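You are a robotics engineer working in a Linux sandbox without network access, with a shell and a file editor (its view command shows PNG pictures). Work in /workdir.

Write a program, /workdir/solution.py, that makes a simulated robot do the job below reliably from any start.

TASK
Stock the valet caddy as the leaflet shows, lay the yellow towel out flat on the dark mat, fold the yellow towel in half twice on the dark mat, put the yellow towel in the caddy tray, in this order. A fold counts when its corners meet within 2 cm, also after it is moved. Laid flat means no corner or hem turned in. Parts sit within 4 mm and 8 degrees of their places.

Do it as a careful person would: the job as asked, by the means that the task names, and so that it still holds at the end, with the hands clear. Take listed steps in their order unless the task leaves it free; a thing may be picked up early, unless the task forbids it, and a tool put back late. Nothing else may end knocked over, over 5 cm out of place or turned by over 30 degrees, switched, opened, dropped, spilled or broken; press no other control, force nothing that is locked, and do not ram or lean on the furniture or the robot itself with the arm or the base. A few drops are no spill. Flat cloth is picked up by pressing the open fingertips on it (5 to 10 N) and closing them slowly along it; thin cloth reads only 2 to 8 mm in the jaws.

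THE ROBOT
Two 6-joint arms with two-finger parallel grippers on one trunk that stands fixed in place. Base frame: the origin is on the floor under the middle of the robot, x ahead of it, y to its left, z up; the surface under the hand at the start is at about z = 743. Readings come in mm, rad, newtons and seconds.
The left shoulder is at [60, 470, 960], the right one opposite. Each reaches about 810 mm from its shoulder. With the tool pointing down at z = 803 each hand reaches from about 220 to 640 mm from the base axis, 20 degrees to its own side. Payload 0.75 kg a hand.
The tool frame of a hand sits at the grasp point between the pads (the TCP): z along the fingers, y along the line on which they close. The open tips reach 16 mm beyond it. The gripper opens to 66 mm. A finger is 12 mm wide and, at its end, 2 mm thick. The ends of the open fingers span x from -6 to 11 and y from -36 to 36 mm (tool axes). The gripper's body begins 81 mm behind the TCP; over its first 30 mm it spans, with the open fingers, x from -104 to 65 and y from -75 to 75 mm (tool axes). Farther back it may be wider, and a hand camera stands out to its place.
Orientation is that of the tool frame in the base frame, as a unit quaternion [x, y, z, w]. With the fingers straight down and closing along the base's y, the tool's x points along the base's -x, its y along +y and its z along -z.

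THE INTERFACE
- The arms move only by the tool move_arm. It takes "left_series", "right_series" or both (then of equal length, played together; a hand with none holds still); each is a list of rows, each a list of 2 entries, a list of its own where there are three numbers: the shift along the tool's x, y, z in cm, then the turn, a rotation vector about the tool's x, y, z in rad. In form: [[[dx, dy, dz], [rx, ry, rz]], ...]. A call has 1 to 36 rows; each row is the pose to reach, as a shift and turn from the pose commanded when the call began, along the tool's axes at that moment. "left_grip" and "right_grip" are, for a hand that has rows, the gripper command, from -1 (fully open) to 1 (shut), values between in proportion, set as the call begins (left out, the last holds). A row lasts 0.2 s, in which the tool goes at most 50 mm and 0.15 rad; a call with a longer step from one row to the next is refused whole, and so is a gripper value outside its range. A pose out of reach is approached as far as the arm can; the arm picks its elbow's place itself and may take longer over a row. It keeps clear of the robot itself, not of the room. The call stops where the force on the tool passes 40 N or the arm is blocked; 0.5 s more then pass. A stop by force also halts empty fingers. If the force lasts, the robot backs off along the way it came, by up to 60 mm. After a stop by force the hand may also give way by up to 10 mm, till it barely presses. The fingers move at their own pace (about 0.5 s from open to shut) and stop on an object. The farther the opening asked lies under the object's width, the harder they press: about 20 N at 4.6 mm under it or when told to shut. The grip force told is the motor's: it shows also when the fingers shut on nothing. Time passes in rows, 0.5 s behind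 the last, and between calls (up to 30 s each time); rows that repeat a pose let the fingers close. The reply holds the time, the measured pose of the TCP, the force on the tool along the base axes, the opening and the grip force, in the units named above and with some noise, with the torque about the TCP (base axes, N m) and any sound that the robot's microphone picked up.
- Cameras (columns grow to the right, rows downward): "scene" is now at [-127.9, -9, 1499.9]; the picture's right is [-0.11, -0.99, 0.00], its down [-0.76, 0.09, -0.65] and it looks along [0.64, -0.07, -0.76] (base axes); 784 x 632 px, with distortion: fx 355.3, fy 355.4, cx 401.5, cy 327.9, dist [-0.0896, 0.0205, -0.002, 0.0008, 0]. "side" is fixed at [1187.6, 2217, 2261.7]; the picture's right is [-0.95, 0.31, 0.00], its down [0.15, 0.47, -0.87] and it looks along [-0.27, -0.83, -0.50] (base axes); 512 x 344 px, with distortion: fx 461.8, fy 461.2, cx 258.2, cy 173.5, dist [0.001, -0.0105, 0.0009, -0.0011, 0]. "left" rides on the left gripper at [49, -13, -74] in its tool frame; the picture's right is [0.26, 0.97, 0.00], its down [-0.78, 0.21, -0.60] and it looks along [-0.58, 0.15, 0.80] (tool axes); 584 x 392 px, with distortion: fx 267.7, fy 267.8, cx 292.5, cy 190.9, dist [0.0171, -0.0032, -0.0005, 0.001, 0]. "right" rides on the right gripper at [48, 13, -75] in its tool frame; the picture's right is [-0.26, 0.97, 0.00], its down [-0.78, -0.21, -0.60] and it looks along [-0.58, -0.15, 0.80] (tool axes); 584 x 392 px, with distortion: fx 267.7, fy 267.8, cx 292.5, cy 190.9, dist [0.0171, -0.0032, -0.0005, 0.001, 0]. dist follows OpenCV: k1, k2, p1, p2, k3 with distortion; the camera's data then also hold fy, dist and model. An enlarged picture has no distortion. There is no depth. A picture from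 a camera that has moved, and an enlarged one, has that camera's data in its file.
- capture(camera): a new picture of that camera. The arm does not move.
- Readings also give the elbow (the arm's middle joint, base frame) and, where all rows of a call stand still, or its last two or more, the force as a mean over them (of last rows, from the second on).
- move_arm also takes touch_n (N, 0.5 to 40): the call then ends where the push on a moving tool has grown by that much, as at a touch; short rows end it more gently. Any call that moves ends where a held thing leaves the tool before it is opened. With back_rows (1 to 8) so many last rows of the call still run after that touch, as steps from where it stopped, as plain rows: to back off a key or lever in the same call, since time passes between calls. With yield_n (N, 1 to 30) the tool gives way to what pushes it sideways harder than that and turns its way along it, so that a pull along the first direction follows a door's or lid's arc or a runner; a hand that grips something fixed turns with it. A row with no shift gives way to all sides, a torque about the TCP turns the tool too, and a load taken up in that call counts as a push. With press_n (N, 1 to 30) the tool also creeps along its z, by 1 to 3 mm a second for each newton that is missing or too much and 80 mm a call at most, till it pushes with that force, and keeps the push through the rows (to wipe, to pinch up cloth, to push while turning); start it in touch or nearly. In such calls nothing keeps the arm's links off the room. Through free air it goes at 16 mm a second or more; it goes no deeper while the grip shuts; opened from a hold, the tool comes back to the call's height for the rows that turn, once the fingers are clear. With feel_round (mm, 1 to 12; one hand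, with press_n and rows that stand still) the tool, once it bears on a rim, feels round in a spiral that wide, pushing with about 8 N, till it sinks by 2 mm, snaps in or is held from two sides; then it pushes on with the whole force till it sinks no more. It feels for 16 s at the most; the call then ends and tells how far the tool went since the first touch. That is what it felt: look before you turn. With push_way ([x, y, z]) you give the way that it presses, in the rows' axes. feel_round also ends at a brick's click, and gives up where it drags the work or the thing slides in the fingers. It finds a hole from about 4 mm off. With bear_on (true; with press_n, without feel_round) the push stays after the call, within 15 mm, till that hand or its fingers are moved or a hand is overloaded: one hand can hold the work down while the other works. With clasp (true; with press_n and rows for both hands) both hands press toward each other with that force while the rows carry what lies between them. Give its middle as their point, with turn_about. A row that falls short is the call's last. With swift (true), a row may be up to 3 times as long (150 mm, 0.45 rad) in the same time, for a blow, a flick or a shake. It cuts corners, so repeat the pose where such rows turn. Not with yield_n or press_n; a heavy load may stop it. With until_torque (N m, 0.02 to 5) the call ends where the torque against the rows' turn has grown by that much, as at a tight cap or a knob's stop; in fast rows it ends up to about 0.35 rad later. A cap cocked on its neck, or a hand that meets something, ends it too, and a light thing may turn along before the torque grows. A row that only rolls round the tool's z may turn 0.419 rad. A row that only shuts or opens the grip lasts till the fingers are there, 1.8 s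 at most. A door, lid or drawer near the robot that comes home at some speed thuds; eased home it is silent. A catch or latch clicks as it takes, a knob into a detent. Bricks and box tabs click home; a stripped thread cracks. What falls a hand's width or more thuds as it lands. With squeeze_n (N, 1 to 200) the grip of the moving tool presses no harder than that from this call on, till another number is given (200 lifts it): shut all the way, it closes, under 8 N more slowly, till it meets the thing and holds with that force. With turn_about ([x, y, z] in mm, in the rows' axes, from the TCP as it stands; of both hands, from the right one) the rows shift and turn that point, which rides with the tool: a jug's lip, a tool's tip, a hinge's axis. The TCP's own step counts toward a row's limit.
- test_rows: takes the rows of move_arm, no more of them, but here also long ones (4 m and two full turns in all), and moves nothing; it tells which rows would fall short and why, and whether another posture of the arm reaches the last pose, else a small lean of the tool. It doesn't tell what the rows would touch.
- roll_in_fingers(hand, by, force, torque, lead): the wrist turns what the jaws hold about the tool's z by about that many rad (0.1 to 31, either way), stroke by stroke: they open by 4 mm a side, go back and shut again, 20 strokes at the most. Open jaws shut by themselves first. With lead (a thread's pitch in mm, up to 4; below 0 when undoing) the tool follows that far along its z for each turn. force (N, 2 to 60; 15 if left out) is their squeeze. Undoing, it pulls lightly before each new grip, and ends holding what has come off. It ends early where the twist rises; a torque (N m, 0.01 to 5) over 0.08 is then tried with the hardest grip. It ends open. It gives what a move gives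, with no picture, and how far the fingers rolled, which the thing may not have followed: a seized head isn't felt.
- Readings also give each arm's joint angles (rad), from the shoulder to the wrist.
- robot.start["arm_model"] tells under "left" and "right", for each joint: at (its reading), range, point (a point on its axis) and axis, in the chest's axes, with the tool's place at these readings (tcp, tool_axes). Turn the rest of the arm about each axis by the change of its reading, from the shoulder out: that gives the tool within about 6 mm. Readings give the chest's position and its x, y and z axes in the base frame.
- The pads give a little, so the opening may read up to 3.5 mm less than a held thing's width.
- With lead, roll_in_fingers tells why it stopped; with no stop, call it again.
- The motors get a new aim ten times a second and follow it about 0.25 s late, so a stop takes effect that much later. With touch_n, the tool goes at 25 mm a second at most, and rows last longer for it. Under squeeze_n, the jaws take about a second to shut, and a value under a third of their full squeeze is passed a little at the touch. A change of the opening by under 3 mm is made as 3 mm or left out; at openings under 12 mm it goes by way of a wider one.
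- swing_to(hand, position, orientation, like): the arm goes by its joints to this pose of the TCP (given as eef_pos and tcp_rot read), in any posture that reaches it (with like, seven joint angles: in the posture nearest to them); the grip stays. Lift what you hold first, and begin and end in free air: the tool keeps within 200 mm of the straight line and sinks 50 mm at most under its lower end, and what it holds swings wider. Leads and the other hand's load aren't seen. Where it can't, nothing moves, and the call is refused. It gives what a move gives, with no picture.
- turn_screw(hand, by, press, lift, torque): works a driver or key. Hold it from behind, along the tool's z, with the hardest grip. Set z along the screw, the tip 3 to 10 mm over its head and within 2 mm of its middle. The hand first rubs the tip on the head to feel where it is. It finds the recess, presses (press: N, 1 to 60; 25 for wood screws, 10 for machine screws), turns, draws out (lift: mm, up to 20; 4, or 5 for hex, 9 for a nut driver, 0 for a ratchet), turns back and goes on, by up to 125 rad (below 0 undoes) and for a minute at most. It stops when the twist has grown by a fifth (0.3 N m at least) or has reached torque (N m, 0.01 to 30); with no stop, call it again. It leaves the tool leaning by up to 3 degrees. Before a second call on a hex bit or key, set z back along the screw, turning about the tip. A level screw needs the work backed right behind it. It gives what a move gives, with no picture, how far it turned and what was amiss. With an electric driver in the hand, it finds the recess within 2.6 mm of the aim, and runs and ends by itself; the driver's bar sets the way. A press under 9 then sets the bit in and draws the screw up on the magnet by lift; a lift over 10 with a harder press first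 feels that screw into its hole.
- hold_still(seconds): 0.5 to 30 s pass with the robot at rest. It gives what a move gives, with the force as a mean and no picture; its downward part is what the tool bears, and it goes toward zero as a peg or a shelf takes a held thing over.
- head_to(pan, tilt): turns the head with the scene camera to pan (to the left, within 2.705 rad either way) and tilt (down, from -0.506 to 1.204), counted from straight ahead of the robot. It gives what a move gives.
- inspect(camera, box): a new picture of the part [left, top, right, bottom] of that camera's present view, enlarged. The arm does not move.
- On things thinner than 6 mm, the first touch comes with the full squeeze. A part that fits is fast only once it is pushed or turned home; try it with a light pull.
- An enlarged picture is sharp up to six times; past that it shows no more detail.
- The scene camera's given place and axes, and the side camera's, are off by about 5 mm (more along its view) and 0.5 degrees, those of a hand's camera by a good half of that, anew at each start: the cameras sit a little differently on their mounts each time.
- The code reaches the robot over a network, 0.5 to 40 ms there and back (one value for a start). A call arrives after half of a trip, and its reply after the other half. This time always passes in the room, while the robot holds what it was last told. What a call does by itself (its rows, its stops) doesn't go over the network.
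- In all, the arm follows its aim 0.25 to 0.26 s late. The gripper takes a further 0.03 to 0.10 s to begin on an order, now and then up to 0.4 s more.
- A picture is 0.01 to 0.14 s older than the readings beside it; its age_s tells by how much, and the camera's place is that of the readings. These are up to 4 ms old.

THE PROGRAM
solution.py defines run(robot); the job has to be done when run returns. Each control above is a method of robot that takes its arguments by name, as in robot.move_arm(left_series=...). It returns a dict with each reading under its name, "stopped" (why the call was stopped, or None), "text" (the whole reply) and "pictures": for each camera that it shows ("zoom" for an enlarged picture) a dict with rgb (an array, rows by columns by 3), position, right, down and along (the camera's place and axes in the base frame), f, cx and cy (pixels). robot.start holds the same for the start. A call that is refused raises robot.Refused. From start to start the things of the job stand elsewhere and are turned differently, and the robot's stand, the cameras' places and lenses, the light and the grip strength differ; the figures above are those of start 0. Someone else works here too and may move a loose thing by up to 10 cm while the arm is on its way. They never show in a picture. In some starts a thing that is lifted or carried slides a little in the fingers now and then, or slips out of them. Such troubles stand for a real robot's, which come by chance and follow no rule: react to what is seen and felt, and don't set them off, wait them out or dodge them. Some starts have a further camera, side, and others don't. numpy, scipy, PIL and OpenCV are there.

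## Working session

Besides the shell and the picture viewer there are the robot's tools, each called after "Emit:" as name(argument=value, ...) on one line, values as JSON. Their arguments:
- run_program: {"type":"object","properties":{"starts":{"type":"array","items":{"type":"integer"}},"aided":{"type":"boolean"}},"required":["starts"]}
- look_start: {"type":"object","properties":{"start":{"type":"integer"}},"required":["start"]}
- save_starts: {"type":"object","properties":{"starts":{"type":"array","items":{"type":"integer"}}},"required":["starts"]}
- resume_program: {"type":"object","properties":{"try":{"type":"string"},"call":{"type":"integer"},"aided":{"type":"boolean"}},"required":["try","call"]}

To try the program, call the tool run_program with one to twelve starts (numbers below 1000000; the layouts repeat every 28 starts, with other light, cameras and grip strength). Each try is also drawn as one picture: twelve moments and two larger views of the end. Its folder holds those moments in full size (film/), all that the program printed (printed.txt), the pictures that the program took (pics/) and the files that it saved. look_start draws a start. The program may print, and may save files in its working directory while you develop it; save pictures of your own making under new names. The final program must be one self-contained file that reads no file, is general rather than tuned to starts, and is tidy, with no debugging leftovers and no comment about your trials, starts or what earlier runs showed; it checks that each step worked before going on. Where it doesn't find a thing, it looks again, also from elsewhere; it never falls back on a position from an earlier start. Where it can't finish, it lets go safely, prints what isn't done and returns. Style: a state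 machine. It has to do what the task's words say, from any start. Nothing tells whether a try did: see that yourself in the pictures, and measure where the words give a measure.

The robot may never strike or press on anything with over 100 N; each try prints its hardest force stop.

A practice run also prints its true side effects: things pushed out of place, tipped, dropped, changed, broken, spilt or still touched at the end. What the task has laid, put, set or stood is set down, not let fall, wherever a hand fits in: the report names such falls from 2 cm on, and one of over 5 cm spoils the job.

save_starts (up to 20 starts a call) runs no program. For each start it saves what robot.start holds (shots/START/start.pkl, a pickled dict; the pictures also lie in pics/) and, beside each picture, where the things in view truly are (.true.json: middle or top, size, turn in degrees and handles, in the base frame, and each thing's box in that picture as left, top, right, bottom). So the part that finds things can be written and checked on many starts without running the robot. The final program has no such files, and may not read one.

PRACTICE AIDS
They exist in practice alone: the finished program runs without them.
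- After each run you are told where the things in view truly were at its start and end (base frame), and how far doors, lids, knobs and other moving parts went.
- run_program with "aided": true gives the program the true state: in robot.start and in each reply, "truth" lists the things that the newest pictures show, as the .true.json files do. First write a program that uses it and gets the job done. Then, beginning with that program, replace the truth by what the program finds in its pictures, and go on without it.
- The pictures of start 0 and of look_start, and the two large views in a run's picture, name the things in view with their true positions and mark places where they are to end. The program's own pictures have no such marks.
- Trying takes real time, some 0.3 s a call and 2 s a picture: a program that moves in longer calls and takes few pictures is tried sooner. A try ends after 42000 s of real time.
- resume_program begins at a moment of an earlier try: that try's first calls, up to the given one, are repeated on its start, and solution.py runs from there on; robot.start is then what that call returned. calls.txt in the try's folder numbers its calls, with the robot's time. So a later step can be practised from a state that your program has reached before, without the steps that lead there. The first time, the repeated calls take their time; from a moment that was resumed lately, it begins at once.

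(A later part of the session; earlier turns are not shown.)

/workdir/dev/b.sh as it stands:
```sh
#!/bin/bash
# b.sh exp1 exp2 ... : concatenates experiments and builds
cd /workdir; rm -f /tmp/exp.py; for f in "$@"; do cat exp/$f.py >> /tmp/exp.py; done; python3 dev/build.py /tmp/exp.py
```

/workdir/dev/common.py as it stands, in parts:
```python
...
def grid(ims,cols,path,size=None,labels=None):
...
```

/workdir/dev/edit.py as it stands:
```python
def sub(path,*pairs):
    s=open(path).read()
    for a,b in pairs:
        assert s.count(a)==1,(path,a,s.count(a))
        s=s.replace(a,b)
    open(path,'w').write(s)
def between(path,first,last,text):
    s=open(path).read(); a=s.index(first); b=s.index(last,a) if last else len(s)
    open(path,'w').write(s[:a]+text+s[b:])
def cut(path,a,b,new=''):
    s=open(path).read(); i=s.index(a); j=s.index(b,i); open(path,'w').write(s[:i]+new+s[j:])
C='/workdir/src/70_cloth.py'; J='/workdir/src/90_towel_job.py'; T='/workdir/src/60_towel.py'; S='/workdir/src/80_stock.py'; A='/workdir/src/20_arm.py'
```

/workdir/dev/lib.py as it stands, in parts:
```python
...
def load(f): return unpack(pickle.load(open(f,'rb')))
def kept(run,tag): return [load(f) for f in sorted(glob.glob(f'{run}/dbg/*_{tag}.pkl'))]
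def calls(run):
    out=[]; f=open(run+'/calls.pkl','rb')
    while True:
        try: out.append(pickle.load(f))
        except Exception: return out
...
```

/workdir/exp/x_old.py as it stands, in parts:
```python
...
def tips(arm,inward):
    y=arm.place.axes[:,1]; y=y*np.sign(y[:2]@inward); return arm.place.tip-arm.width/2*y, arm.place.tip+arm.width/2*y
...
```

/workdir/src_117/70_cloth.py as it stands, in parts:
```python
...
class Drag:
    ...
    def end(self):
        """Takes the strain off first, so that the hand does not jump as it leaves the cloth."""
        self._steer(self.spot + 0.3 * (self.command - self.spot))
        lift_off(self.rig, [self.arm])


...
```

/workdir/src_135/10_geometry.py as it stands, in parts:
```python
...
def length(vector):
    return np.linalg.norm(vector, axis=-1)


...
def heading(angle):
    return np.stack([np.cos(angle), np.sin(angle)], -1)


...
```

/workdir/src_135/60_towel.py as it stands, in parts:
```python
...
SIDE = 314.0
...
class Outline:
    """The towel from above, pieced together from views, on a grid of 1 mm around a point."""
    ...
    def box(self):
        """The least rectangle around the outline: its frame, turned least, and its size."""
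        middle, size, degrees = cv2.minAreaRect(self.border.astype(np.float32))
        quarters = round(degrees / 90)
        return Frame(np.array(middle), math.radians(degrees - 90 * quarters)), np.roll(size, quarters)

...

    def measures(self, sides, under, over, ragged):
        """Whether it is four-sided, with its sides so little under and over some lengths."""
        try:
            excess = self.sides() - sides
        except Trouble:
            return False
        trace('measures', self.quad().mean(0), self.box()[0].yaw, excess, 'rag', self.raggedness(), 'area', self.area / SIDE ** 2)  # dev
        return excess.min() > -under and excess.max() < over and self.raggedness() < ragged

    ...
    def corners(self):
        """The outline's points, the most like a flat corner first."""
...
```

View /workdir/view/a.png

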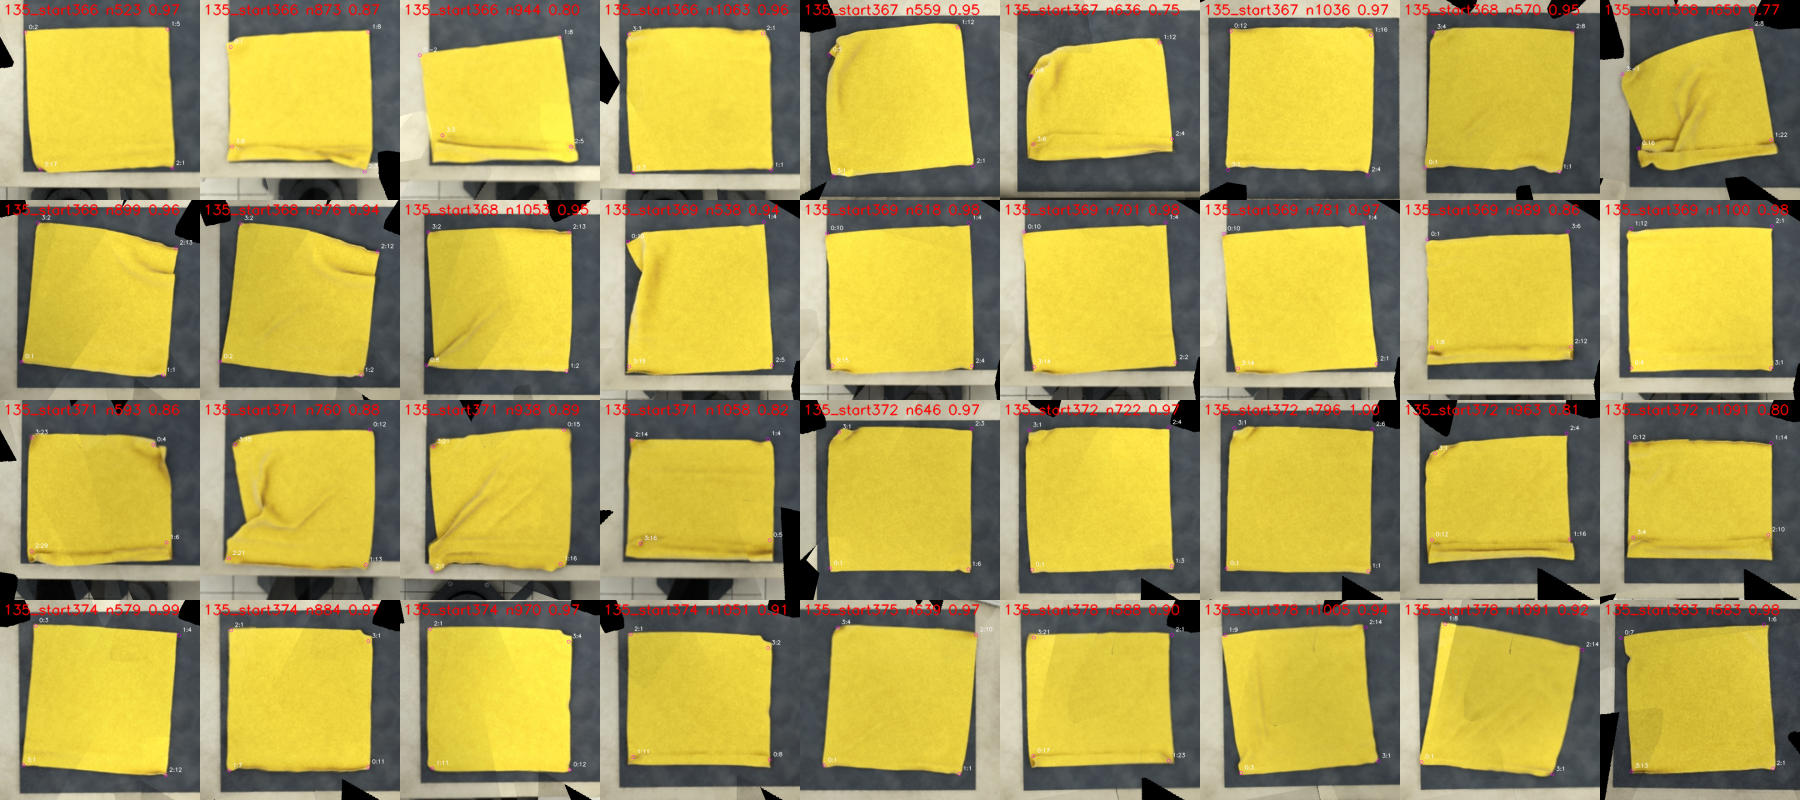

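```bash
cd /workdir; cat src/30_calibration.py; sed -n 140,240p src/50_handling.py
```

```text
# ---------------------------------------------------------------- calibration on the mat

def mat_edge_pixels(view):
    """Pixels where dark grey meets the bench's beige, each with a step to its light side."""
    colour = blurred(view.rgb, 1.2)
    light = colour.mean(2)
    slope = np.dstack(np.gradient(light)[::-1])
    steep = length(slope)
    rows, columns = np.nonzero((steep > 0.07 * light + 2) & view.free)
    pixels, normal = np.c_[columns, rows].astype(float), unit(slope[rows, columns])
    before, here, after = (pick(steep, pixels + k * normal) for k in (-1, 0, 1))
    crest = (here > before) & (here >= after)
    pixels += normal * ((before - after) / np.minimum(2 * (before - 2 * here + after), -1e-3))[:, None]
    for reach in (4, 6):
        dark, bright = pick(colour, pixels - reach * normal), pick(colour, pixels + reach * normal) + 1
        ratio = dark / bright
        crest &= (ratio.mean(1) > 0.2) & (ratio.mean(1) < 0.62)
        crest &= (ratio[:, 2] > 1.08 * ratio[:, 0]) & (ratio[:, 2] < 1.9 * ratio[:, 0])
        crest &= (ratio[:, 1] > 0.97 * ratio[:, 0]) & (ratio[:, 1] < ratio[:, 2])
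        crest &= bright[:, 0] > 0.9 * bright[:, 2]
    return pixels[crest], normal[crest]


def mat_edge_points(view):
    """Those pixels laid on the mat's level, with their outward normals there."""
    pixels, normal = mat_edge_pixels(view)
    if len(pixels) == 0:
        return pixels, pixels, pixels
    points = view.on_level(pixels, MAT_Z)
    along = unit((view.on_level(pixels + across(normal), MAT_Z) - points)[:, :2])
    near = length(points - view.origin) < 3.0 * (view.origin[2] - MAT_Z)
    return pixels[near], points[near, :2], across(along)[near]


def rough_mat(views):
    """The mat's middle by a vote of the edges seen; None if too little of it shows."""
    found = [mat_edge_points(view)[1:] for view in views]
    points, normals = (np.vstack(part) for part in zip(*found))
    middle = []
    for axis, (low, high) in enumerate([(DECK_X + 130, 700), (-350, 350)]):
        square = np.abs(normals[:, axis]) > 0.9
        votes = points[square, axis] - np.sign(normals[square, axis]) * MAT_HALF[axis]
        counts, bins = np.histogram(votes, np.arange(low, high, 5.0))
        counts = ndimage.gaussian_filter1d(counts.astype(float), 5, mode="constant") * 12
        if counts.max() < 40:
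            return None
        middle.append(bins[counts.argmax()])
    return Frame(np.array(middle), 0.0)


def calibrate(rig, mat, shots):
    """Fits both arms' joint offsets and camera mounts, and the mat's place, to the mat's
    edges in the shots (pairs of arm and view). Returns the mat and the misfit in pixels."""
    spread = np.r_[np.tile([.015, .015, .02, .05, .05, .05, 3, 3, 4, .005, .005, .005], 2), 200, 200, .1]
    guess = np.r_[np.zeros(24), mat.origin, mat.yaw]
    sides = np.array([[1.0, 0.0], [0.0, 1.0], [-1.0, 0.0], [0.0, -1.0]])

    def unpack(values, arm):
        part = values[12 * rig.arms.index(arm):][:12]
        return part[:6], part[6:], Frame(values[24:26], values[26])

    def misfits(values, matches):
        errors = []
        for (arm, view), (sights, side) in zip(shots, matches):
            offsets, mount, frame = unpack(values, arm)
            origin, axes = arm.camera(view.joints, view.eye, offsets, mount)
            outward = frame.world(sides) - frame.origin
            facing = ((origin[:2] - frame.world(sides * MAT_HALF)) * outward).sum(1) > 0
            edges = at(frame.world(sides * MAT_HALF), np.where(facing, BENCH_Z, MAT_Z))
            planes = unit(np.cross(at(across(outward), 0.0), edges - origin)) @ axes
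            errors.append((sights * planes[side]).sum(1) * view.lens[0, 0])
        return np.concatenate(errors)

    values = guess.copy()
    for gate, scale in ((110, 20.0), (50, 6.0), (18, 2.0), (6, 0.6)):
        matches = []
        for arm, view in shots:
            offsets, mount, frame = unpack(values, arm)
            view.origin, view.axes = arm.camera(view.joints, view.eye, offsets, mount)
            pixels, points, normals = mat_edge_points(view)
            local = frame.local(points)
            fit = frame.local(frame.origin + normals) @ sides.T
            side = fit.argmax(1)
            beyond = ((local - (sides * MAT_HALF)[side]) * sides[side]).sum(1)
            keep = (fit.max(1, initial=0) > 0.9) & (np.abs(beyond) < gate)
            keep &= np.all(np.abs(local) < MAT_HALF + gate, 1)
            sights = unit(view.sight(pixels[keep])) if keep.any() else np.zeros((0, 3))
            matches.append((sights[::3], side[keep][::3]))

        def cost(trial):
            errors = misfits(trial, matches) / scale
            return np.r_[0.4 * np.sign(errors) * np.sqrt(np.log1p(errors ** 2)), (trial - guess) / spread]

        values = least_squares(cost, values, x_scale=spread, max_nfev=15).x
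    for arm in rig.arms:
        arm.offsets, arm.mount, mat = unpack(values, arm)
    seen = {arm: sum(len(side) for (own, _), (_, side) in zip(shots, matches) if own is arm)
            for arm in rig.arms}
    if min(seen.values()) < 200:
        return mat, math.inf
    return mat, float(np.median(np.abs(misfits(values, matches))))


BENCH_TINT = np.array([1.03, 1.0, 0.87])


def balance_white(arm, mat, views):
    """Sets a camera's gains so that the bench around the mat shows in its true tint."""
    around = plan_grid(-MAT_HALF - 30, MAT_HALF + 31, 5.0).reshape(-1, 2)
    points = at(mat.world(around[(np.abs(around) - MAT_HALF).max(1) > 12]), BENCH_Z)
    colours = np.vstack([view.sample(view.rgb, points[view.sees(points)]) for view in views])
    colours = colours[(colours.max(1) < 250) & (colours[:, 1] > np.percentile(colours[:, 1], 30))]
    gains = BENCH_TINT / np.median(colours / colours[:, 1:2], 0)
    arm.gains = arm.gains * gains / gains.min()
    trace('gains', arm.name, arm.gains)  # dev


# Looks at the mat for the left hand, mirrored for the right: the bearing off the mat as seen
# from the shoulder, the distance, the height, the roll, and the lean outward and to the left.
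SURVEY = [(-0.2, 590, 1060, 2.0, 0.4, 0.0), (-0.1, 460, 1040, 0.5, -0.1, -0.3),
          (-0.1, 460, 990, 0.5, -0.4, 0.3), (-0.1, 590, 980, -0.1, 0.7, 0.0),
          (0.3, 320, 1060, -0.5, 0.5, -0.5), (0.5, 410, 980, -1.6, -0.2, -0.2),
          (0.4, 410, 980, -2.0, 0.2, -0.1), (0.2, 350, 1040, -2.6, 0.8, 0.3)]


def survey(rig, arm, middle, stretch=1.0):
    """Looks at the mat from many sides; returns pairs of arm and view."""
    shots = []
    for swing, distance, z, roll, outward, sideways in SURVEY:
        azimuth = arm.azimuth(middle) + arm.side * swing
        way = heading(azimuth)
        place = Place(at(arm.shoulder[:2] + stretch * distance * way, z), azimuth + arm.side * roll,
                      outward * way + arm.side * sideways * across(way))
        if arm.reaches(place):
            rig.go({arm: place}, opening=FULL_OPENING, pause=2)
            shots.append((arm, rig.look(arm)))
    rig.rest(arm)
    return shots


        trace(part.colour, 'seen', sure, xy - foot[:2], None if seen is None else seen - foot)  # dev
        if seen is None:
            break
        moved, foot = length(seen - foot), seen
        if moved < 15:
            return grasp(rig, arm, load, foot, place.yaw)
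    raise Trouble(f"the {part.name} is not where it was")


def grasp(rig, arm, load, foot, yaw):
    place = load.place(foot, yaw)
    above = place.at_height(foot[2] + load.shape.height + TIP + 10)
    rig.go({arm: above}, speed=80, pause=3)
    rig.settle(arm, above, within=2.0)
    if rig.move({arm: place}, touch_n=14, pause=2) and arm.place.point[2] > place.point[2] + 8:
        rig.go({arm: above}, speed=80)
        raise Trouble("the fingers met something on the way down")
    rig.settle(arm, place, within=2.0, tries=2)
    rig.stay([arm], 3, opening=0.0)
    up = UP @ arm.place.axes
    arm.load = Load(load.part, arm.place.local(foot) * [1, 0, 1], math.atan2(-up[0], -up[2]))
    trace('  shut', arm.width, arm.place.local(foot), up * 1000)  # dev
    rig.move({arm: arm.load.place(foot + 25 * UP, yaw)}, speed=80, pause=1)
    check_load(rig, arm, play=4.0)


def carry(rig, arm, foot, yaw, standing, lowest=BENCH_Z + 25):
    """Brings the held part's foot to a point, as low as the standing parts allow."""
    load, here = arm.load, arm.place
    start = here.world(load.foot)
    shares = np.linspace(0, 1, 40)
    track = start + shares[:, None] * (foot - start)
    level = max(lowest, start[2], foot[2])
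    for level in np.arange(level, BENCH_Z + 165, 15):
        places = [load.place(at(point, level), here.yaw + share * (yaw - here.yaw))
                  for point, share in zip(track, shares)]
        if (all(clearance(place, arm.width, standing) > 25 for place in places)
                and np.all(track[:, 0] > DECK_X + load.shape.radius + 20)
                and all(level > other[2] + shape.height + 22
                        or length(track[:, :2] - other[:2]).min() > shape.radius + load.shape.radius + 25
                        for shape, other in standing)):
            break
    path = [arm.within_reach(load.place(at(start, level), here.yaw)),
            arm.within_reach(load.place(at(foot, level), yaw)), load.place(foot, yaw)]
    trace('  carry at', level)  # dev
    for goal, speed in zip(path, (100, 180, 80)):
        goal = goal.shifted(goal.axes @ (load.foot - arm.load.foot))
        if length(goal.point - arm.place.point) > 6:
            stopped = rig.move({arm: goal}, speed=speed, pause=2)
            feel_load(arm)
            if stopped:
                raise Trouble(f"a carry ended early: {stopped}")


def release(rig, arm):
    """Opens a little and draws the fingers straight up off the part."""
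    load, arm.load = arm.load, None
    rig.stay([arm], 3, opening=load.opening - 2)
    here = arm.place
    rise = here.world(load.foot)[2] + load.shape.height + TIP + 15 - here.point[2]
    rig.go({arm: here.shifted(0.4 * rise * UP)}, speed=50)
    rig.go({arm: arm.within_reach(here.shifted(rise * UP))}, speed=100)
    rig.go({arm: arm.within_reach(here.at_height(HOVER_Z + 30))})


def set_down(rig, arm, spot, standing):
    """Stands the held part on a spot and lets go; returns its foot."""
    yaw = best_grip(rig, arm, [arm.load], spot, standing)[1].yaw
    carry(rig, arm, spot + 30 * UP, yaw, standing)
    check_load(rig, arm)
    rig.go({arm: arm.load.place(spot + 10 * UP, yaw)}, speed=50, pause=1)
    for _ in range(3):
        rig.move({arm: arm.load.place(spot - 3 * UP, yaw)}, touch_n=12, pause=2)
        foot = arm.place.world(arm.load.foot)
        trace('  set', foot - spot, arm.force)  # dev
        if foot[2] < spot[2] + 3:
            break
    release(rig, arm)
    return at(foot, spot[2])


def sink_into(rig, arm, hole, yaw):
    """Lowers the held part into a hole; tells whether it went in and down to the bottom."""
    load, rim = arm.load, at(hole, BLOCK_Z)
    for height in (12, 6):
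        rig.go({arm: load.place(rim + height * UP, yaw)}, speed=40, pause=3)
    rig.settle(arm, load.place(rim + 6 * UP, yaw), load.foot, within=0.8, tries=4)
    here = arm.place
    stopped = rig.move({arm: here.shifted(rim - 9 * UP - here.world(load.foot))}, touch_n=14, pause=2)
    trace('  enter', bool(stopped), arm.place.world(load.foot) - rim, arm.force)  # dev
    if arm.place.world(load.foot)[2] > BLOCK_Z - 4.5:
        return False
    for _ in range(3):
        stopped = rig.move({arm: load.place(at(hole, HOLE_Z), yaw)}, touch_n=14, pause=2)
        trace('  sink', bool(stopped), arm.place.world(load.foot) - rim, arm.force)  # dev
        if arm.place.world(load.foot)[2] < HOLE_Z + 6:
            break
    return arm.place.world(load.foot)[2] < HOLE_Z + 14
```

```bash
cd /workdir/dev; ls ../runs/135_start389/pics | head -40 | tr '\n' ' '; cat > t1.py <<'E'
from vout import *
import glob
ims=[];lab=[]
fs=sorted(glob.glob('/workdir/runs/135_start389/pics/*.png'))
fs=[f for f in fs if 'left' in f][1:4]+[f for f in fs if 'right' in f][1:4]
for f in fs: ims.append(cv2.imread(f)[...,::-1]); lab.append(f[-16:])
for tag in('held','hover'):
  for k in kept('/workdir/runs/135_start386',tag)[:3]: ims.append(k['obj'].rgb); lab.append(f"{tag} {k['n']}")
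grid(ims,4,'/workdir/view/a.png',size=(440,296),labels=lab)
E
python3 t1.py; python3 - <<'E'
import pickle
f=open('/workdir/runs/135_start386/calls.pkl','rb')
while True:
    try: n,name,kw,r=pickle.load(f)
    except EOFError: break
    if 57<=n<=74:
        t=[t for t in r.get('truth') or [] if t['name']=='wax bottle']
        print(n,name,r.get('left_width'),r.get('left_eef_pos'),r.get('stopped'),t and (t[0]['centre'],t[0]['tilt']))
E
```

```text
000_left.json 000_left.png 000_right.json 000_right.png 000_scene.json 000_scene.png 000_side.json 000_side.png 005_left.json 005_left.png 007_left.json 007_left.png 010_left.json 010_left.png 012_left.json 012_left.png 015_left.json 015_left.png 017_left.json 017_left.png 019_left.json 019_left.png 022_left.json 022_left.png 026_right.json 026_right.png 029_right.json 029_right.png 031_right.json 031_right.png 034_right.json 034_right.png 036_right.json 036_right.png 039_right.json 039_right.png 041_right.json 041_right.png 043_right.json 043_right.png 57 move_arm 39.6 [316.3, 301.0, 805.3] None ([316.0, 302.0, 800.0], 0)
58 move_arm 39.6 [316.1, 303.1, 830.2] None ([316.0, 304.0, 825.0], 1)
59 capture None None None ([316.0, 304.0, 825.0], 1)
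60 move_arm 39.4 [314.6, 303.1, 839.5] None ([315.0, 305.0, 800.0], 1)
61 move_arm 24.8 [296.3, 2.5, 835.6] None ([282.0, 41.0, 792.0], 57)
62 move_arm 24.8 [292.4, -5.3, 876.5] None ([278.0, 32.0, 832.0], 56)
63 capture None None None ([278.0, 32.0, 832.0], 56)
64 move_arm 24.8 [294.4, -1.4, 855.2] None ([280.0, 36.0, 810.0], 55)
65 move_arm 24.8 [293.2, -3.0, 843.2] None ([280.0, 34.0, 799.0], 55)
66 move_arm 50.8 [292.8, -2.7, 842.8] None ([285.0, 13.0, 764.0], 90)
67 move_arm 50.8 [293.8, -3.9, 866.8] None ([285.0, 13.0, 764.0], 90)
68 move_arm 50.8 [291.2, -2.1, 889.5] None ([285.0, 13.0, 764.0], 90)
69 move_arm 50.8 [291.4, -1.6, 935.0] None ([285.0, 13.0, 764.0], 90)
70 move_arm 50.8 [328.4, 466.9, 1053.1] None ([285.0, 13.0, 764.0], 90)
71 test_rows None None None ([285.0, 13.0, 764.0], 90)
72 move_arm 50.8 [328.2, 468.3, 1053.6] None ([285.0, 13.0, 764.0], 90)
73 capture None None None ([285.0, 13.0, 764.0], 90)
74 move_arm 50.8 [328.2, 468.3, 1053.6] None ([285.0, 13.0, 764.0], 90)
```

View /workdir/view/a.png

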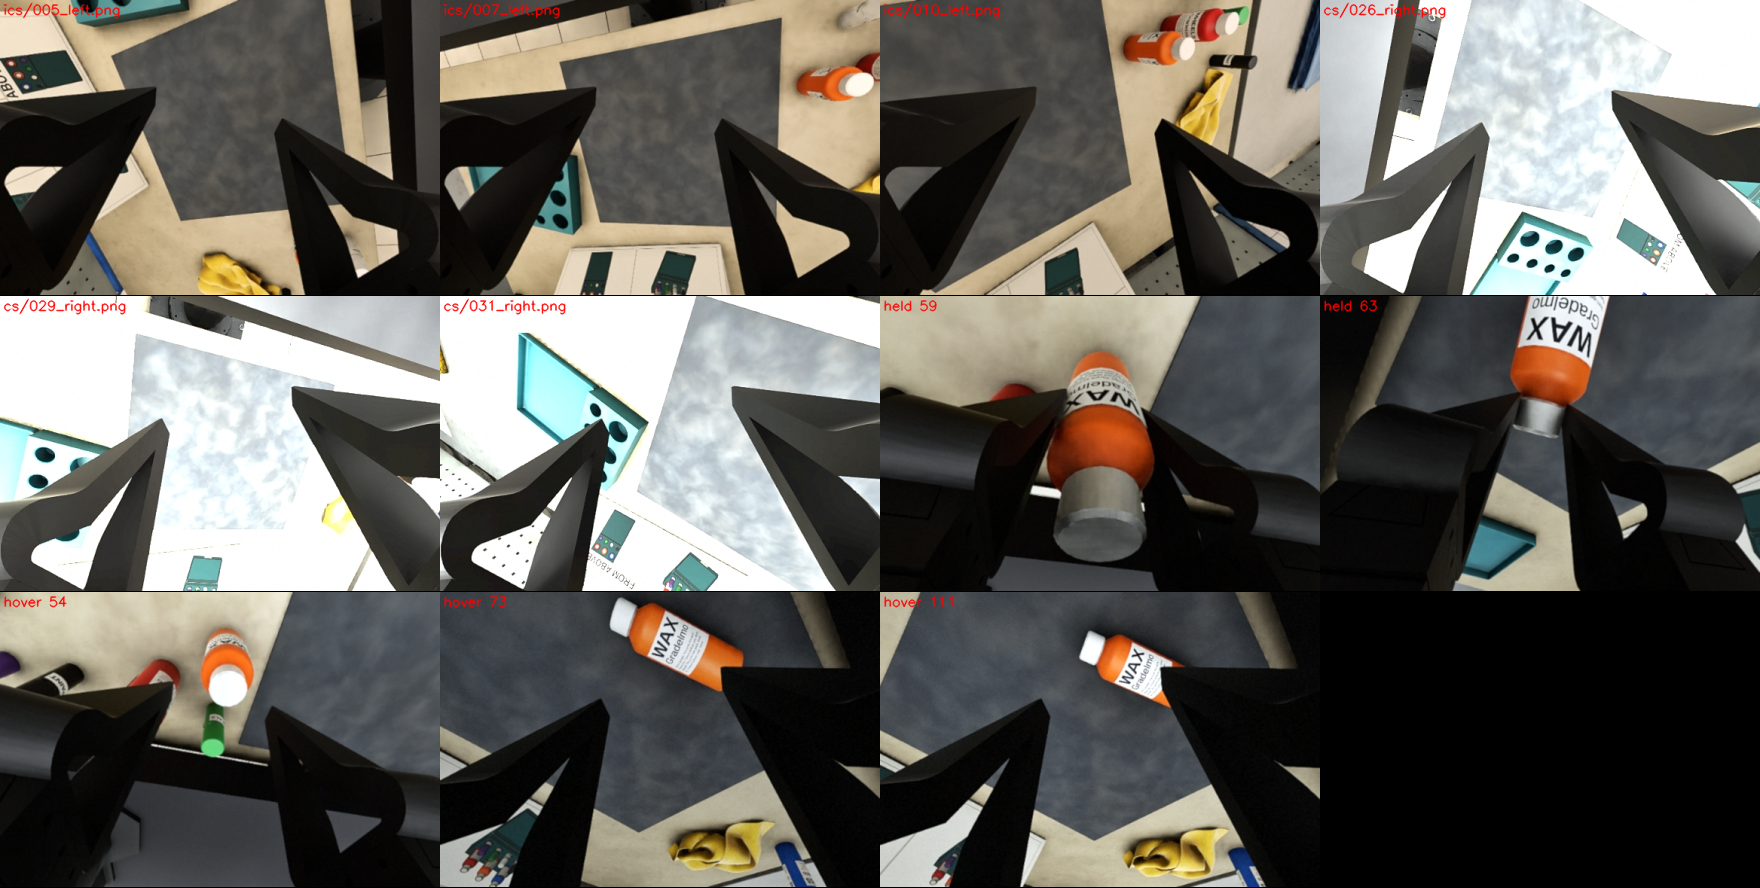

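```bash
cd /workdir/dev; cat > hg2.py <<'E'
import sys,re,glob,numpy as np
for run in sys.argv[1:]:
  for d in sorted(glob.glob(f'/workdir/runs/{run}_start*')):
    st=None
    for l in open(d+'/log.txt'):
        if '] == ' in l and 'FIND' not in l and 'FOLD_ONCE' not in l: prev=l.split('== ')[1][:1]
        m=re.search(r'TOWEL (\S+) (\[\[.*?\]\])',l)
        if m and m[1]=='before':
            c=np.array(eval(m[2])); e=c[:,:2]-c[:,:2].mean(0); o=[int((e@w).argmax()) for w in ([1,-1],[-1,-1],[-1,1],[1,1])]; B=c[o]; p=prev
        if 'ERR true' in l: tr=l.split()[-1]
        if 'ERR shut' in l: sh=l.split()[-1]
        if m and m[1]=='hung': H=np.array(eval(m[2]))[o]
        if 'ERR end' in l: L,R=[np.array(eval(x)) for x in l.split()[-2:]]; end=np.array(eval(l.split()[-3]))
        if m and m[1]=='fold1':
            F=np.array(eval(m[2]))[o]; T=np.array([R,R,L,L]); D=H-T
            print(d[-3:],p,'len %d %d'%(np.linalg.norm(B[0]-B[1]),np.linalg.norm(B[2]-B[3])),'err',tr,'w',sh,' '.join('(%d,%d,%d)'%(abs(x[0]),x[1],-x[2]) for x in D),'| laid',' '.join('(%d,%d)'%(abs(f[0]-t[0]),end[1]-f[1]) for f,t in zip(F,T)))
E
python3 hg2.py 129 135; cat vs.py | head -20
```

```text
336 T len 314 313 err [-0.25,-2.93] w [2.10,2.10] (44,10,146) (36,-6,149) (26,-66,133) (29,-58,135) | laid (51,120) (41,131) (23,137) (51,93)
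337 O len 312 314 err [-1.3,7.1] w [2.10,2.10] (42,-5,147) (50,-32,144) (38,-46,132) (33,-16,143) | laid (51,143) (52,148) (47,133) (44,135)
337 T len 313 309 err [0.37,4.03] w [8.20,2.10] (46,3,127) (54,-12,155) (32,-23,154) (19,-5,130) | laid (40,125) (47,163) (48,145) (14,70)
339 S len 306 299 err [4.36,-0.03] w [8.20,5.20] (44,32,131) (37,-4,147) (25,-23,121) (47,-8,147) | laid (46,134) (35,142) (39,98) (51,120)
342 O len 317 314 err [1.37,1.83] w [2.00,2.00] (38,-3,147) (39,-15,146) (35,-20,138) (38,-12,150) | laid (56,123) (57,128) (39,137) (37,139)
345 S len 300 306 err [-7.0,-3.2] w [2.30,2.30] (41,34,124) (47,0,127) (29,-49,131) (49,-3,133) | laid (54,85) (62,102) (30,143) (36,138)
345 O len 299 312 err [-0.48,-1.96] w [2.30,2.30] (50,13,123) (37,-1,157) (15,-20,142) (32,3,140) | laid (62,68) (59,134) (36,140) (23,136)
346 T len 308 305 err [6.0,5.4] w [2.00,5.00] (60,4,114) (39,-17,147) (44,-39,134) (36,-7,138) | laid (49,98) (37,137) (62,114) (51,111)
349 O len 316 315 err [2.68,2.09] w [1.90,1.90] (37,13,146) (47,-7,144) (47,-3,131) (44,-7,137) | laid (48,129) (49,137) (42,112) (36,105)
352 O len 307 313 err [-6.8,0.5] w [2.00,5.20] (52,-1,127) (58,-19,128) (27,-58,129) (20,-45,141) | laid (70,81) (81,100) (18,146) (22,141)
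355 S len 296 302 err [0.18,-2.74] w [8.70,2.00] (49,16,131) (48,2,143) (16,-33,118) (38,-12,146) | laid (41,131) (42,137) (34,101) (52,122)
358 S len 306 297 err [2.15,3.25] w [1.80,2.10] (34,-4,147) (30,-8,140) (36,-12,141) (29,9,141) | laid (45,124) (43,125) (38,130) (27,112)
361 S len 298 302 err [1.4,-2.1] w [2.00,2.00] (23,2,134) (34,-8,145) (30,-17,135) (24,-3,145) | laid (41,111) (54,130) (45,133) (44,132)
367 T len 307 305 err [9.7,-3.5] w [2.10,2.10] (38,3,124) (34,-9,161) (54,-3,132) (37,6,147) | laid (28,101) (30,159) (57,125) (44,107)
369 T len 312 306 err [-2.72,2.56] w [2.20,8.90] (60,25,120) (52,1,147) (31,-31,144) (18,-13,144) | laid (39,51) (53,129) (34,136) (22,128)
374 T len 309 308 err [1.72,0.79] w [2.00,2.00] (45,-2,142) (43,-20,139) (32,-10,141) (31,-11,152) | laid (53,133) (48,131) (51,139) (49,138)
375 T len 308 304 err [4.02,-1.69] w [2.00,2.00] (50,17,125) (33,2,144) (53,-25,138) (32,28,131) | laid (39,67) (50,126) (41,136) (23,121)
378 S len 313 300 err [-4.6,8.4] w [1.90,8.30] (61,-17,137) (44,-13,119) (36,-52,117) (21,3,153) | laid (60,134) (49,121) (48,109) (39,146)
383 T len 316 293 err [0.7,-5.1] w [2.20,2.20] (47,22,145) (51,4,149) (35,-38,123) (23,1,148) | laid (53,127) (51,135) (37,118) (26,122)
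383 S len 289 313 err [1.1,-6.0] w [2.20,5.00] (58,32,127) (52,1,117) (29,-29,140) (31,11,143) | laid (45,106) (46,100) (41,128) (43,95)
"""vs.py RUN cols size mm start:call,call ... : top views of the scans nearest after those calls"""
from vout import *
n,cols,sz,mm=map(int,sys.argv[1:5]); ims=[];lab=[]
for a in sys.argv[5:]:
    s,cs=a.split(':'); ks=kept(f'/workdir/runs/{n:03d}_start{s}','scan')
    for c in map(int,cs.split(',')):
        k=next(k for k in ks if k['n']>=c); im,o=draw(k['obj'],k['around'],k['truth'] if 'yellow towel' in k['truth'] else None,mm,marks=False); ims.append(im); lab.append(f"{s} n{k['n']}")
grid(ims,cols,'/workdir/view/a.png',size=(sz,sz),labels=lab)
```

```bash
cd /workdir; grep -l "def iron" src_*/* exp/*; f=$(grep -l "def iron" src_*/90* exp/* | tail -1); awk '/def iron/,/^$/' $f | head -50; for d in runs/135_start*; do awk '/== TURN_BACK/{t=1;s=""} t&&/ERR hem/{s=s" "substr($6,1,1)int($7)":"$8} t&&/TOWEL scan/{print $8,s; t=0}' $d/log.txt; done | sort | tr '\n' ';'; awk '/== SPREAD/{s=""} {s=s"\n"$0} /TROUBLE a move/{print s}' runs/135_start375/log.txt | cut -c1-200 | tail -7
```

```text
src_094/90_towel_job.py
exp/t1.py
def iron(rig,arm,p,way,yaw,first=0.,last=66.,bias=0.03,force=8.):
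    way=unit(way); pl=tilted(place_at(arm,np.array(p,float),way,CLOTH_Z,yaw),way,bias)
    press_down(rig,arm,pl,first)
    ops=np.linspace(first,last,4)
    for a,b in zip(ops,ops[1:]): rig.press({arm:(b-a)/2*way},force,rows=3,opening=float(b)); trace('  iron',arm.place.tip,arm.width,arm.force)
    jaws(rig,arm)
    rig.go({arm:arm.within_reach(arm.place.shifted(50*UP))},speed=80)
def main(robot):
    job=resumed(robot,Job); rig=job.rig; L,R=rig.arms; rig.rest(L)
    iron(rig,R,[540,-96],[0.1,-1],0.); towel('a'); closeup(rig,R,[552,-140,750],2.4,[0.1,0.45],140,36)
    rig.rest(R)
    iron(rig,L,[530,108],[0.1,1],0.); towel('b'); closeup(rig,L,[542,150,750],-2.0,[0.1,-0.45],140,36)
    iron(rig,L,[298,112],[-1,1],-0.8); towel('c'); closeup(rig,L,[265,140,750],-1.0,[0,-0.3],140,36)
    pinch(rig,L,place_at(L,np.array([400,142.]),X,CLOTH_Z,-1.57)); rig.go({L:L.place.shifted(60*UP)},speed=60); rig.go({L:L.place.shifted(-62*UP)},speed=60); rig.stay([L],3,opening=40.); rig.go({L:L.place.shifted(60*UP)},speed=80)
    closeup(rig,L,[400,145,750],-1.57,[0,-0.3],150,45)
    iron(rig,L,[400,140],X,-1.57,36.,66.,0.); towel('d'); closeup(rig,L,[400,145,750],-1.57,[0,-0.3],150,45)
    scan(rig,rig.arms,np.array([400.,0])); towel('end')
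run=guarded(main)
0.39  l-8:2.10 r-8:2.10;0.75  l-8:2.70 r-8:2.00;0.77  l-8:0.30 l26:2.00 r-8:2.00;0.80  l-8:0.00 l26:2.40 r-8:1.90;0.80  l-8:4.40 r-8:2.30;0.81  l-8:1.90 r-8:1.90;0.82  l-8:2.60 r-8:0.00 r26:2.30;0.86  l-8:0.00 l26:2.00 r-8:2.30;0.86  l-8:0.00 l26:2.60 r-8:0.00 r26:1.90;0.87  l-8:2.30 r-8:0.00 r26:2.10;0.88  l-8:1.70 r-8:0.00 r26:2.60;0.89  l-8:0.00 l26:2.30 r-8:2.30;0.90  l-8:0.00 l26:1.80 r-8:1.80;0.91  l-8:2.00 r-8:0.00 r26:1.70;0.92  l-8:1.80 r-8:0.30 r26:2.90;0.94  l-8:0.00 l26:2.20 r-8:1.90;0.94  l-8:0.00 l26:2.40 r-8:1.80;0.94  l-8:1.70 r-8:2.60;0.95  l-8:1.70 r-8:1.70;0.95  l-8:1.70 r-8:2.00;0.95  l-8:2.00 r-8:2.00;0.96 ;0.96  l-8:1.90 r-8:2.10;0.96  l-8:2.00 r-8:2.00;0.97  l-8:0.00 l26:2.20 r-8:1.90;0.97  l-8:1.60 r-8:1.90;0.97  l-8:1.70 r-8:0.00 r26:2.00;0.97  l-8:1.70 r-8:0.00 r26:2.30;0.97  l-8:1.70 r-8:1.70;0.97  l-8:1.80 r-8:2.00;0.97  l-8:1.90 r-8:1.60;0.97  l-8:2.30 r-8:2.10;0.98  l-8:0.00 l26:2.20 r-8:1.80;0.98  l-8:0.00 l26:2.60 r-8:1.90;0.98  l-8:0.00 l26:2.60 r-8:1.90;0.98  l-8:1.90 r-8:1.90;0.99  l-8:1.70 r-8:0.00 r26:2.30;1.00  l-8:1.60 r-8:1.90;[503 820s 1272r]   pinched [314.3,-107.2,745.7] 2.60
[504 821s 1275r]   scooped [312.0,-110.8] [4.04,0.09] 2.60
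[504 821s 1275r] ERR hem right 26.00 2.60
[508 831s 1305r] TOWEL hang [[224.0,158.0,1064.0],[222.0,-149.0,1049.0],[242.0,-159.0,764.0],[241.0,139.0,759.0]] open 0.09 top 1064.00 {}
[508 831s 1305r] ERR tips [223.9,135.1,1054.0] [219.9,-136.3,1050.7]
[509 836s 1324r]    ! move_arm stopped in row 25 (left hand): the force on the tool passed its limit at 40 N (the readings are from after the stop); the commanded pose is now the measured one
[509 836s 1324r] TROUBLE a move ended early: stopped in row 25 (left hand): the force on the tool passed its limit at 40 N (the readings are from after the stop); the commanded pose is now the measure
```

```bash
cd /workdir; python3 - <<'E'
import sys; sys.path.insert(0,'dev')
from edit import *
sub(T,('''    def measures(self, sides''','''    def tips(self):
        """Spots on the cloth just within its four outermost points, in the order of its corners."""
        ways = heading(self.box()[0].yaw + (0.25 + 0.5 * np.arange(4)) * math.pi)
        cloth = self.low + np.argwhere(self.mask)
        return np.array([cloth[length(cloth - point) < 25].mean(0) for point in self.border[(self.border @ ways.T).argmax(0)]])

    def measures(self, sides'''))
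E
dev/b.sh full; cd dev; cat vout.py | head -40; cat > t2.py <<'E'
from vout import *
import glob,re
for n in (129,135):
  for r in sorted(glob.glob(f'/workdir/runs/{n}_start*')):
    last=None
    for l in open(r+'/log.txt'):
        if '] == ' in l and 'FIND_TOWEL' not in l: last=l.split('== ')[1].strip()
        if 'TOWEL scan' in l and last=='OPEN_OUT':
            c=int(l[1:].split()[0]); k=[k for k in kept(r,'scan') if k['n']<=c][-1]; o=Outline(k['obj'],k['around'],300); C=np.array(eval(re.search(r'\[\[.*?\]\]',l)[0]))
            t=o.tips(); i=length(t[:,None]-C[:,:2]).argmin(1)
            print(r[-3:],'L N R F',np.round(length(np.roll(t,-1,0)-t)),'true',np.round(length(np.roll(C[i],-1,0)-C[i])),'off',np.round(length(t-C[i,:2])),'area %.2f'%(o.area/SIDE**2)); break
E
python3 t2.py
```

```text
from lib import *
def ortho(views,low,n,z=744.5):
    g=at(plan_grid(low,low+n,1.0),z); tot=np.zeros(g.shape); W=np.zeros(g.shape[:2])
    for v in views:
        r=g-v.origin; st=-unit(r)[...,2]; w=v.sees(g)*(st>0.6)*(400*st/length(r))**12
        tot+=w[...,None]*v.sample(v.rgb,g); W+=w
    return (tot/(W[...,None]+1e-30)).astype(np.uint8)
def draw(views,around,tr=None,n=520,marks=True):
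    o=Outline(views,np.array(around,float)); 
    c=(o.border.min(0)+o.border.max(0))/2 if len(o.border) else np.array(around[:2],float)
    low=np.round(c)-n//2; im=np.ascontiguousarray(ortho(views,low,n)[::-1,::-1])
    px=lambda p:(int(round(n-1-(p[1]-low[1]))),int(round(n-1-(p[0]-low[0]))))
    if marks and len(o.border):
        for p in o.border[::4]: cv2.circle(im,px(p),0,(255,0,0),-1)
        for k in o.corners()[:6]:
            for w,r in zip(k.ways,k.runs): cv2.line(im,px(k.point),px(k.point+w*20),(0,0,255),1)
            cv2.putText(im,'%.1f'%k.flaw,px(k.point-k.inward*22+[-5,12]),0,0.5,(0,255,255),1,cv2.LINE_AA)
    if tr is not None:
        for i,p in enumerate(tr['yellow towel']['own_corners']): cv2.circle(im,px(p),4,(255,0,255),1); cv2.putText(im,'%d:%d'%(i,p[2]-743),px(np.array(p)+[8,-8,0]),0,0.4,(255,255,255),1,cv2.LINE_AA)
    return im,o
if __name__=='__main__':
    n=int(sys.argv[1]); cols=int(sys.argv[2]); sz=int(sys.argv[3]); sel=sys.argv[4].split(',') if len(sys.argv)>4 and sys.argv[4]!='all' else None; which=list(map(int,sys.argv[5].split(','))) if len(sys.argv)>5 else None
    ims=[];lab=[]
    for r in runs(n):
        s=r.split('start')[-1]
        if sel and s not in sel: continue
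        ks=kept(r,'scan')
        for i,k in enumerate(ks):
            if which and i not in which and i-len(ks) not in which: continue
            im,o=draw(k['obj'],k['around'],k['truth'] if 'yellow towel' in k['truth'] else None); ims.append(im); lab.append(f"{s} #{i} n{k['n']} v{len(k['obj'])} a{o.area/SIDE**2:.2f}")
    grid(ims,cols,'/workdir/view/a.png',size=(sz,sz),labels=lab)
336 L N R F [266. 269. 294. 195.] true [278. 280. 311. 151.] off [64.  9. 13. 15.] area 0.81
337 L N R F [298. 299. 293. 300.] true [315. 317. 313. 316.] off [12.  7. 15. 21.] area 1.04
339 L N R F [283. 296. 292. 263.] true [268. 315. 311. 290.] off [30. 14. 17. 13.] area 0.98
340 L N R F [251. 292. 229. 293.] true [263. 294. 220. 311.] off [16.  3. 22. 14.] area 0.85
342 L N R F [293. 297. 298. 295.] true [314. 314. 317. 315.] off [13. 13. 15. 15.] area 1.04
345 L N R F [301. 299. 297. 235.] true [282. 316. 316. 273.] off [35.  9. 10. 16.] area 0.95
346 L N R F [292. 286. 287. 295.] true [314. 298. 310. 312.] off [ 9. 15. 18. 14.] area 0.98
349 L N R F [296. 297. 299. 291.] true [315. 316. 316. 310.] off [12. 15. 15. 12.] area 1.04
352 L N R F [294. 298. 292. 292.] true [313. 317. 307. 310.] off [22.  9.  9. 16.] area 1.03
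355 L N R F [293. 293. 285. 292.] true [312. 311. 287. 309.] off [16. 16. 10.  7.] area 0.99
358 L N R F [284. 284. 272. 287.] true [298. 294. 289. 309.] off [ 8. 10. 18. 15.] area 0.91
361 L N R F [298. 291. 285. 291.] true [314. 305. 305. 307.] off [ 9. 11. 15. 12.] area 1.00
366 L N R F [284. 291. 284. 286.] true [305. 305. 306. 305.] off [13. 15. 16. 12.] area 0.97
367 L N R F [268. 290. 289. 242.] true [254. 304. 306. 273.] off [36. 17. 18.  7.] area 0.90
368 L N R F [257. 294. 273. 290.] true [294. 280. 295. 309.] off [17. 30. 12. 14.] area 0.92
369 L N R F [265. 285. 268. 285.] true [282. 297. 289. 302.] off [15.  5. 10. 20.] area 0.88
371 L N R F [257. 292. 243. 272.] true [256. 306. 259. 281.] off [10.  9.  7. 15.] area 0.87
372 L N R F [242. 299. 262. 287.] true [272. 284. 282. 307.] off [14. 29.  9. 18.] area 0.87
374 L N R F [288. 298. 285. 290.] true [305. 317. 302. 310.] off [ 9. 12. 18. 15.] area 1.00
375 L N R F [252. 288. 285. 282.] true [275. 296. 302. 301.] off [17. 11. 10. 12.] area 0.90
378 L N R F [268. 297. 277. 292.] true [283. 314. 300. 300.] off [12.  9. 17. 19.] area 0.96
383 L N R F [283. 297. 293. 291.] true [299. 316. 310. 310.] off [16. 15. 11. 11.] area 1.00
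```

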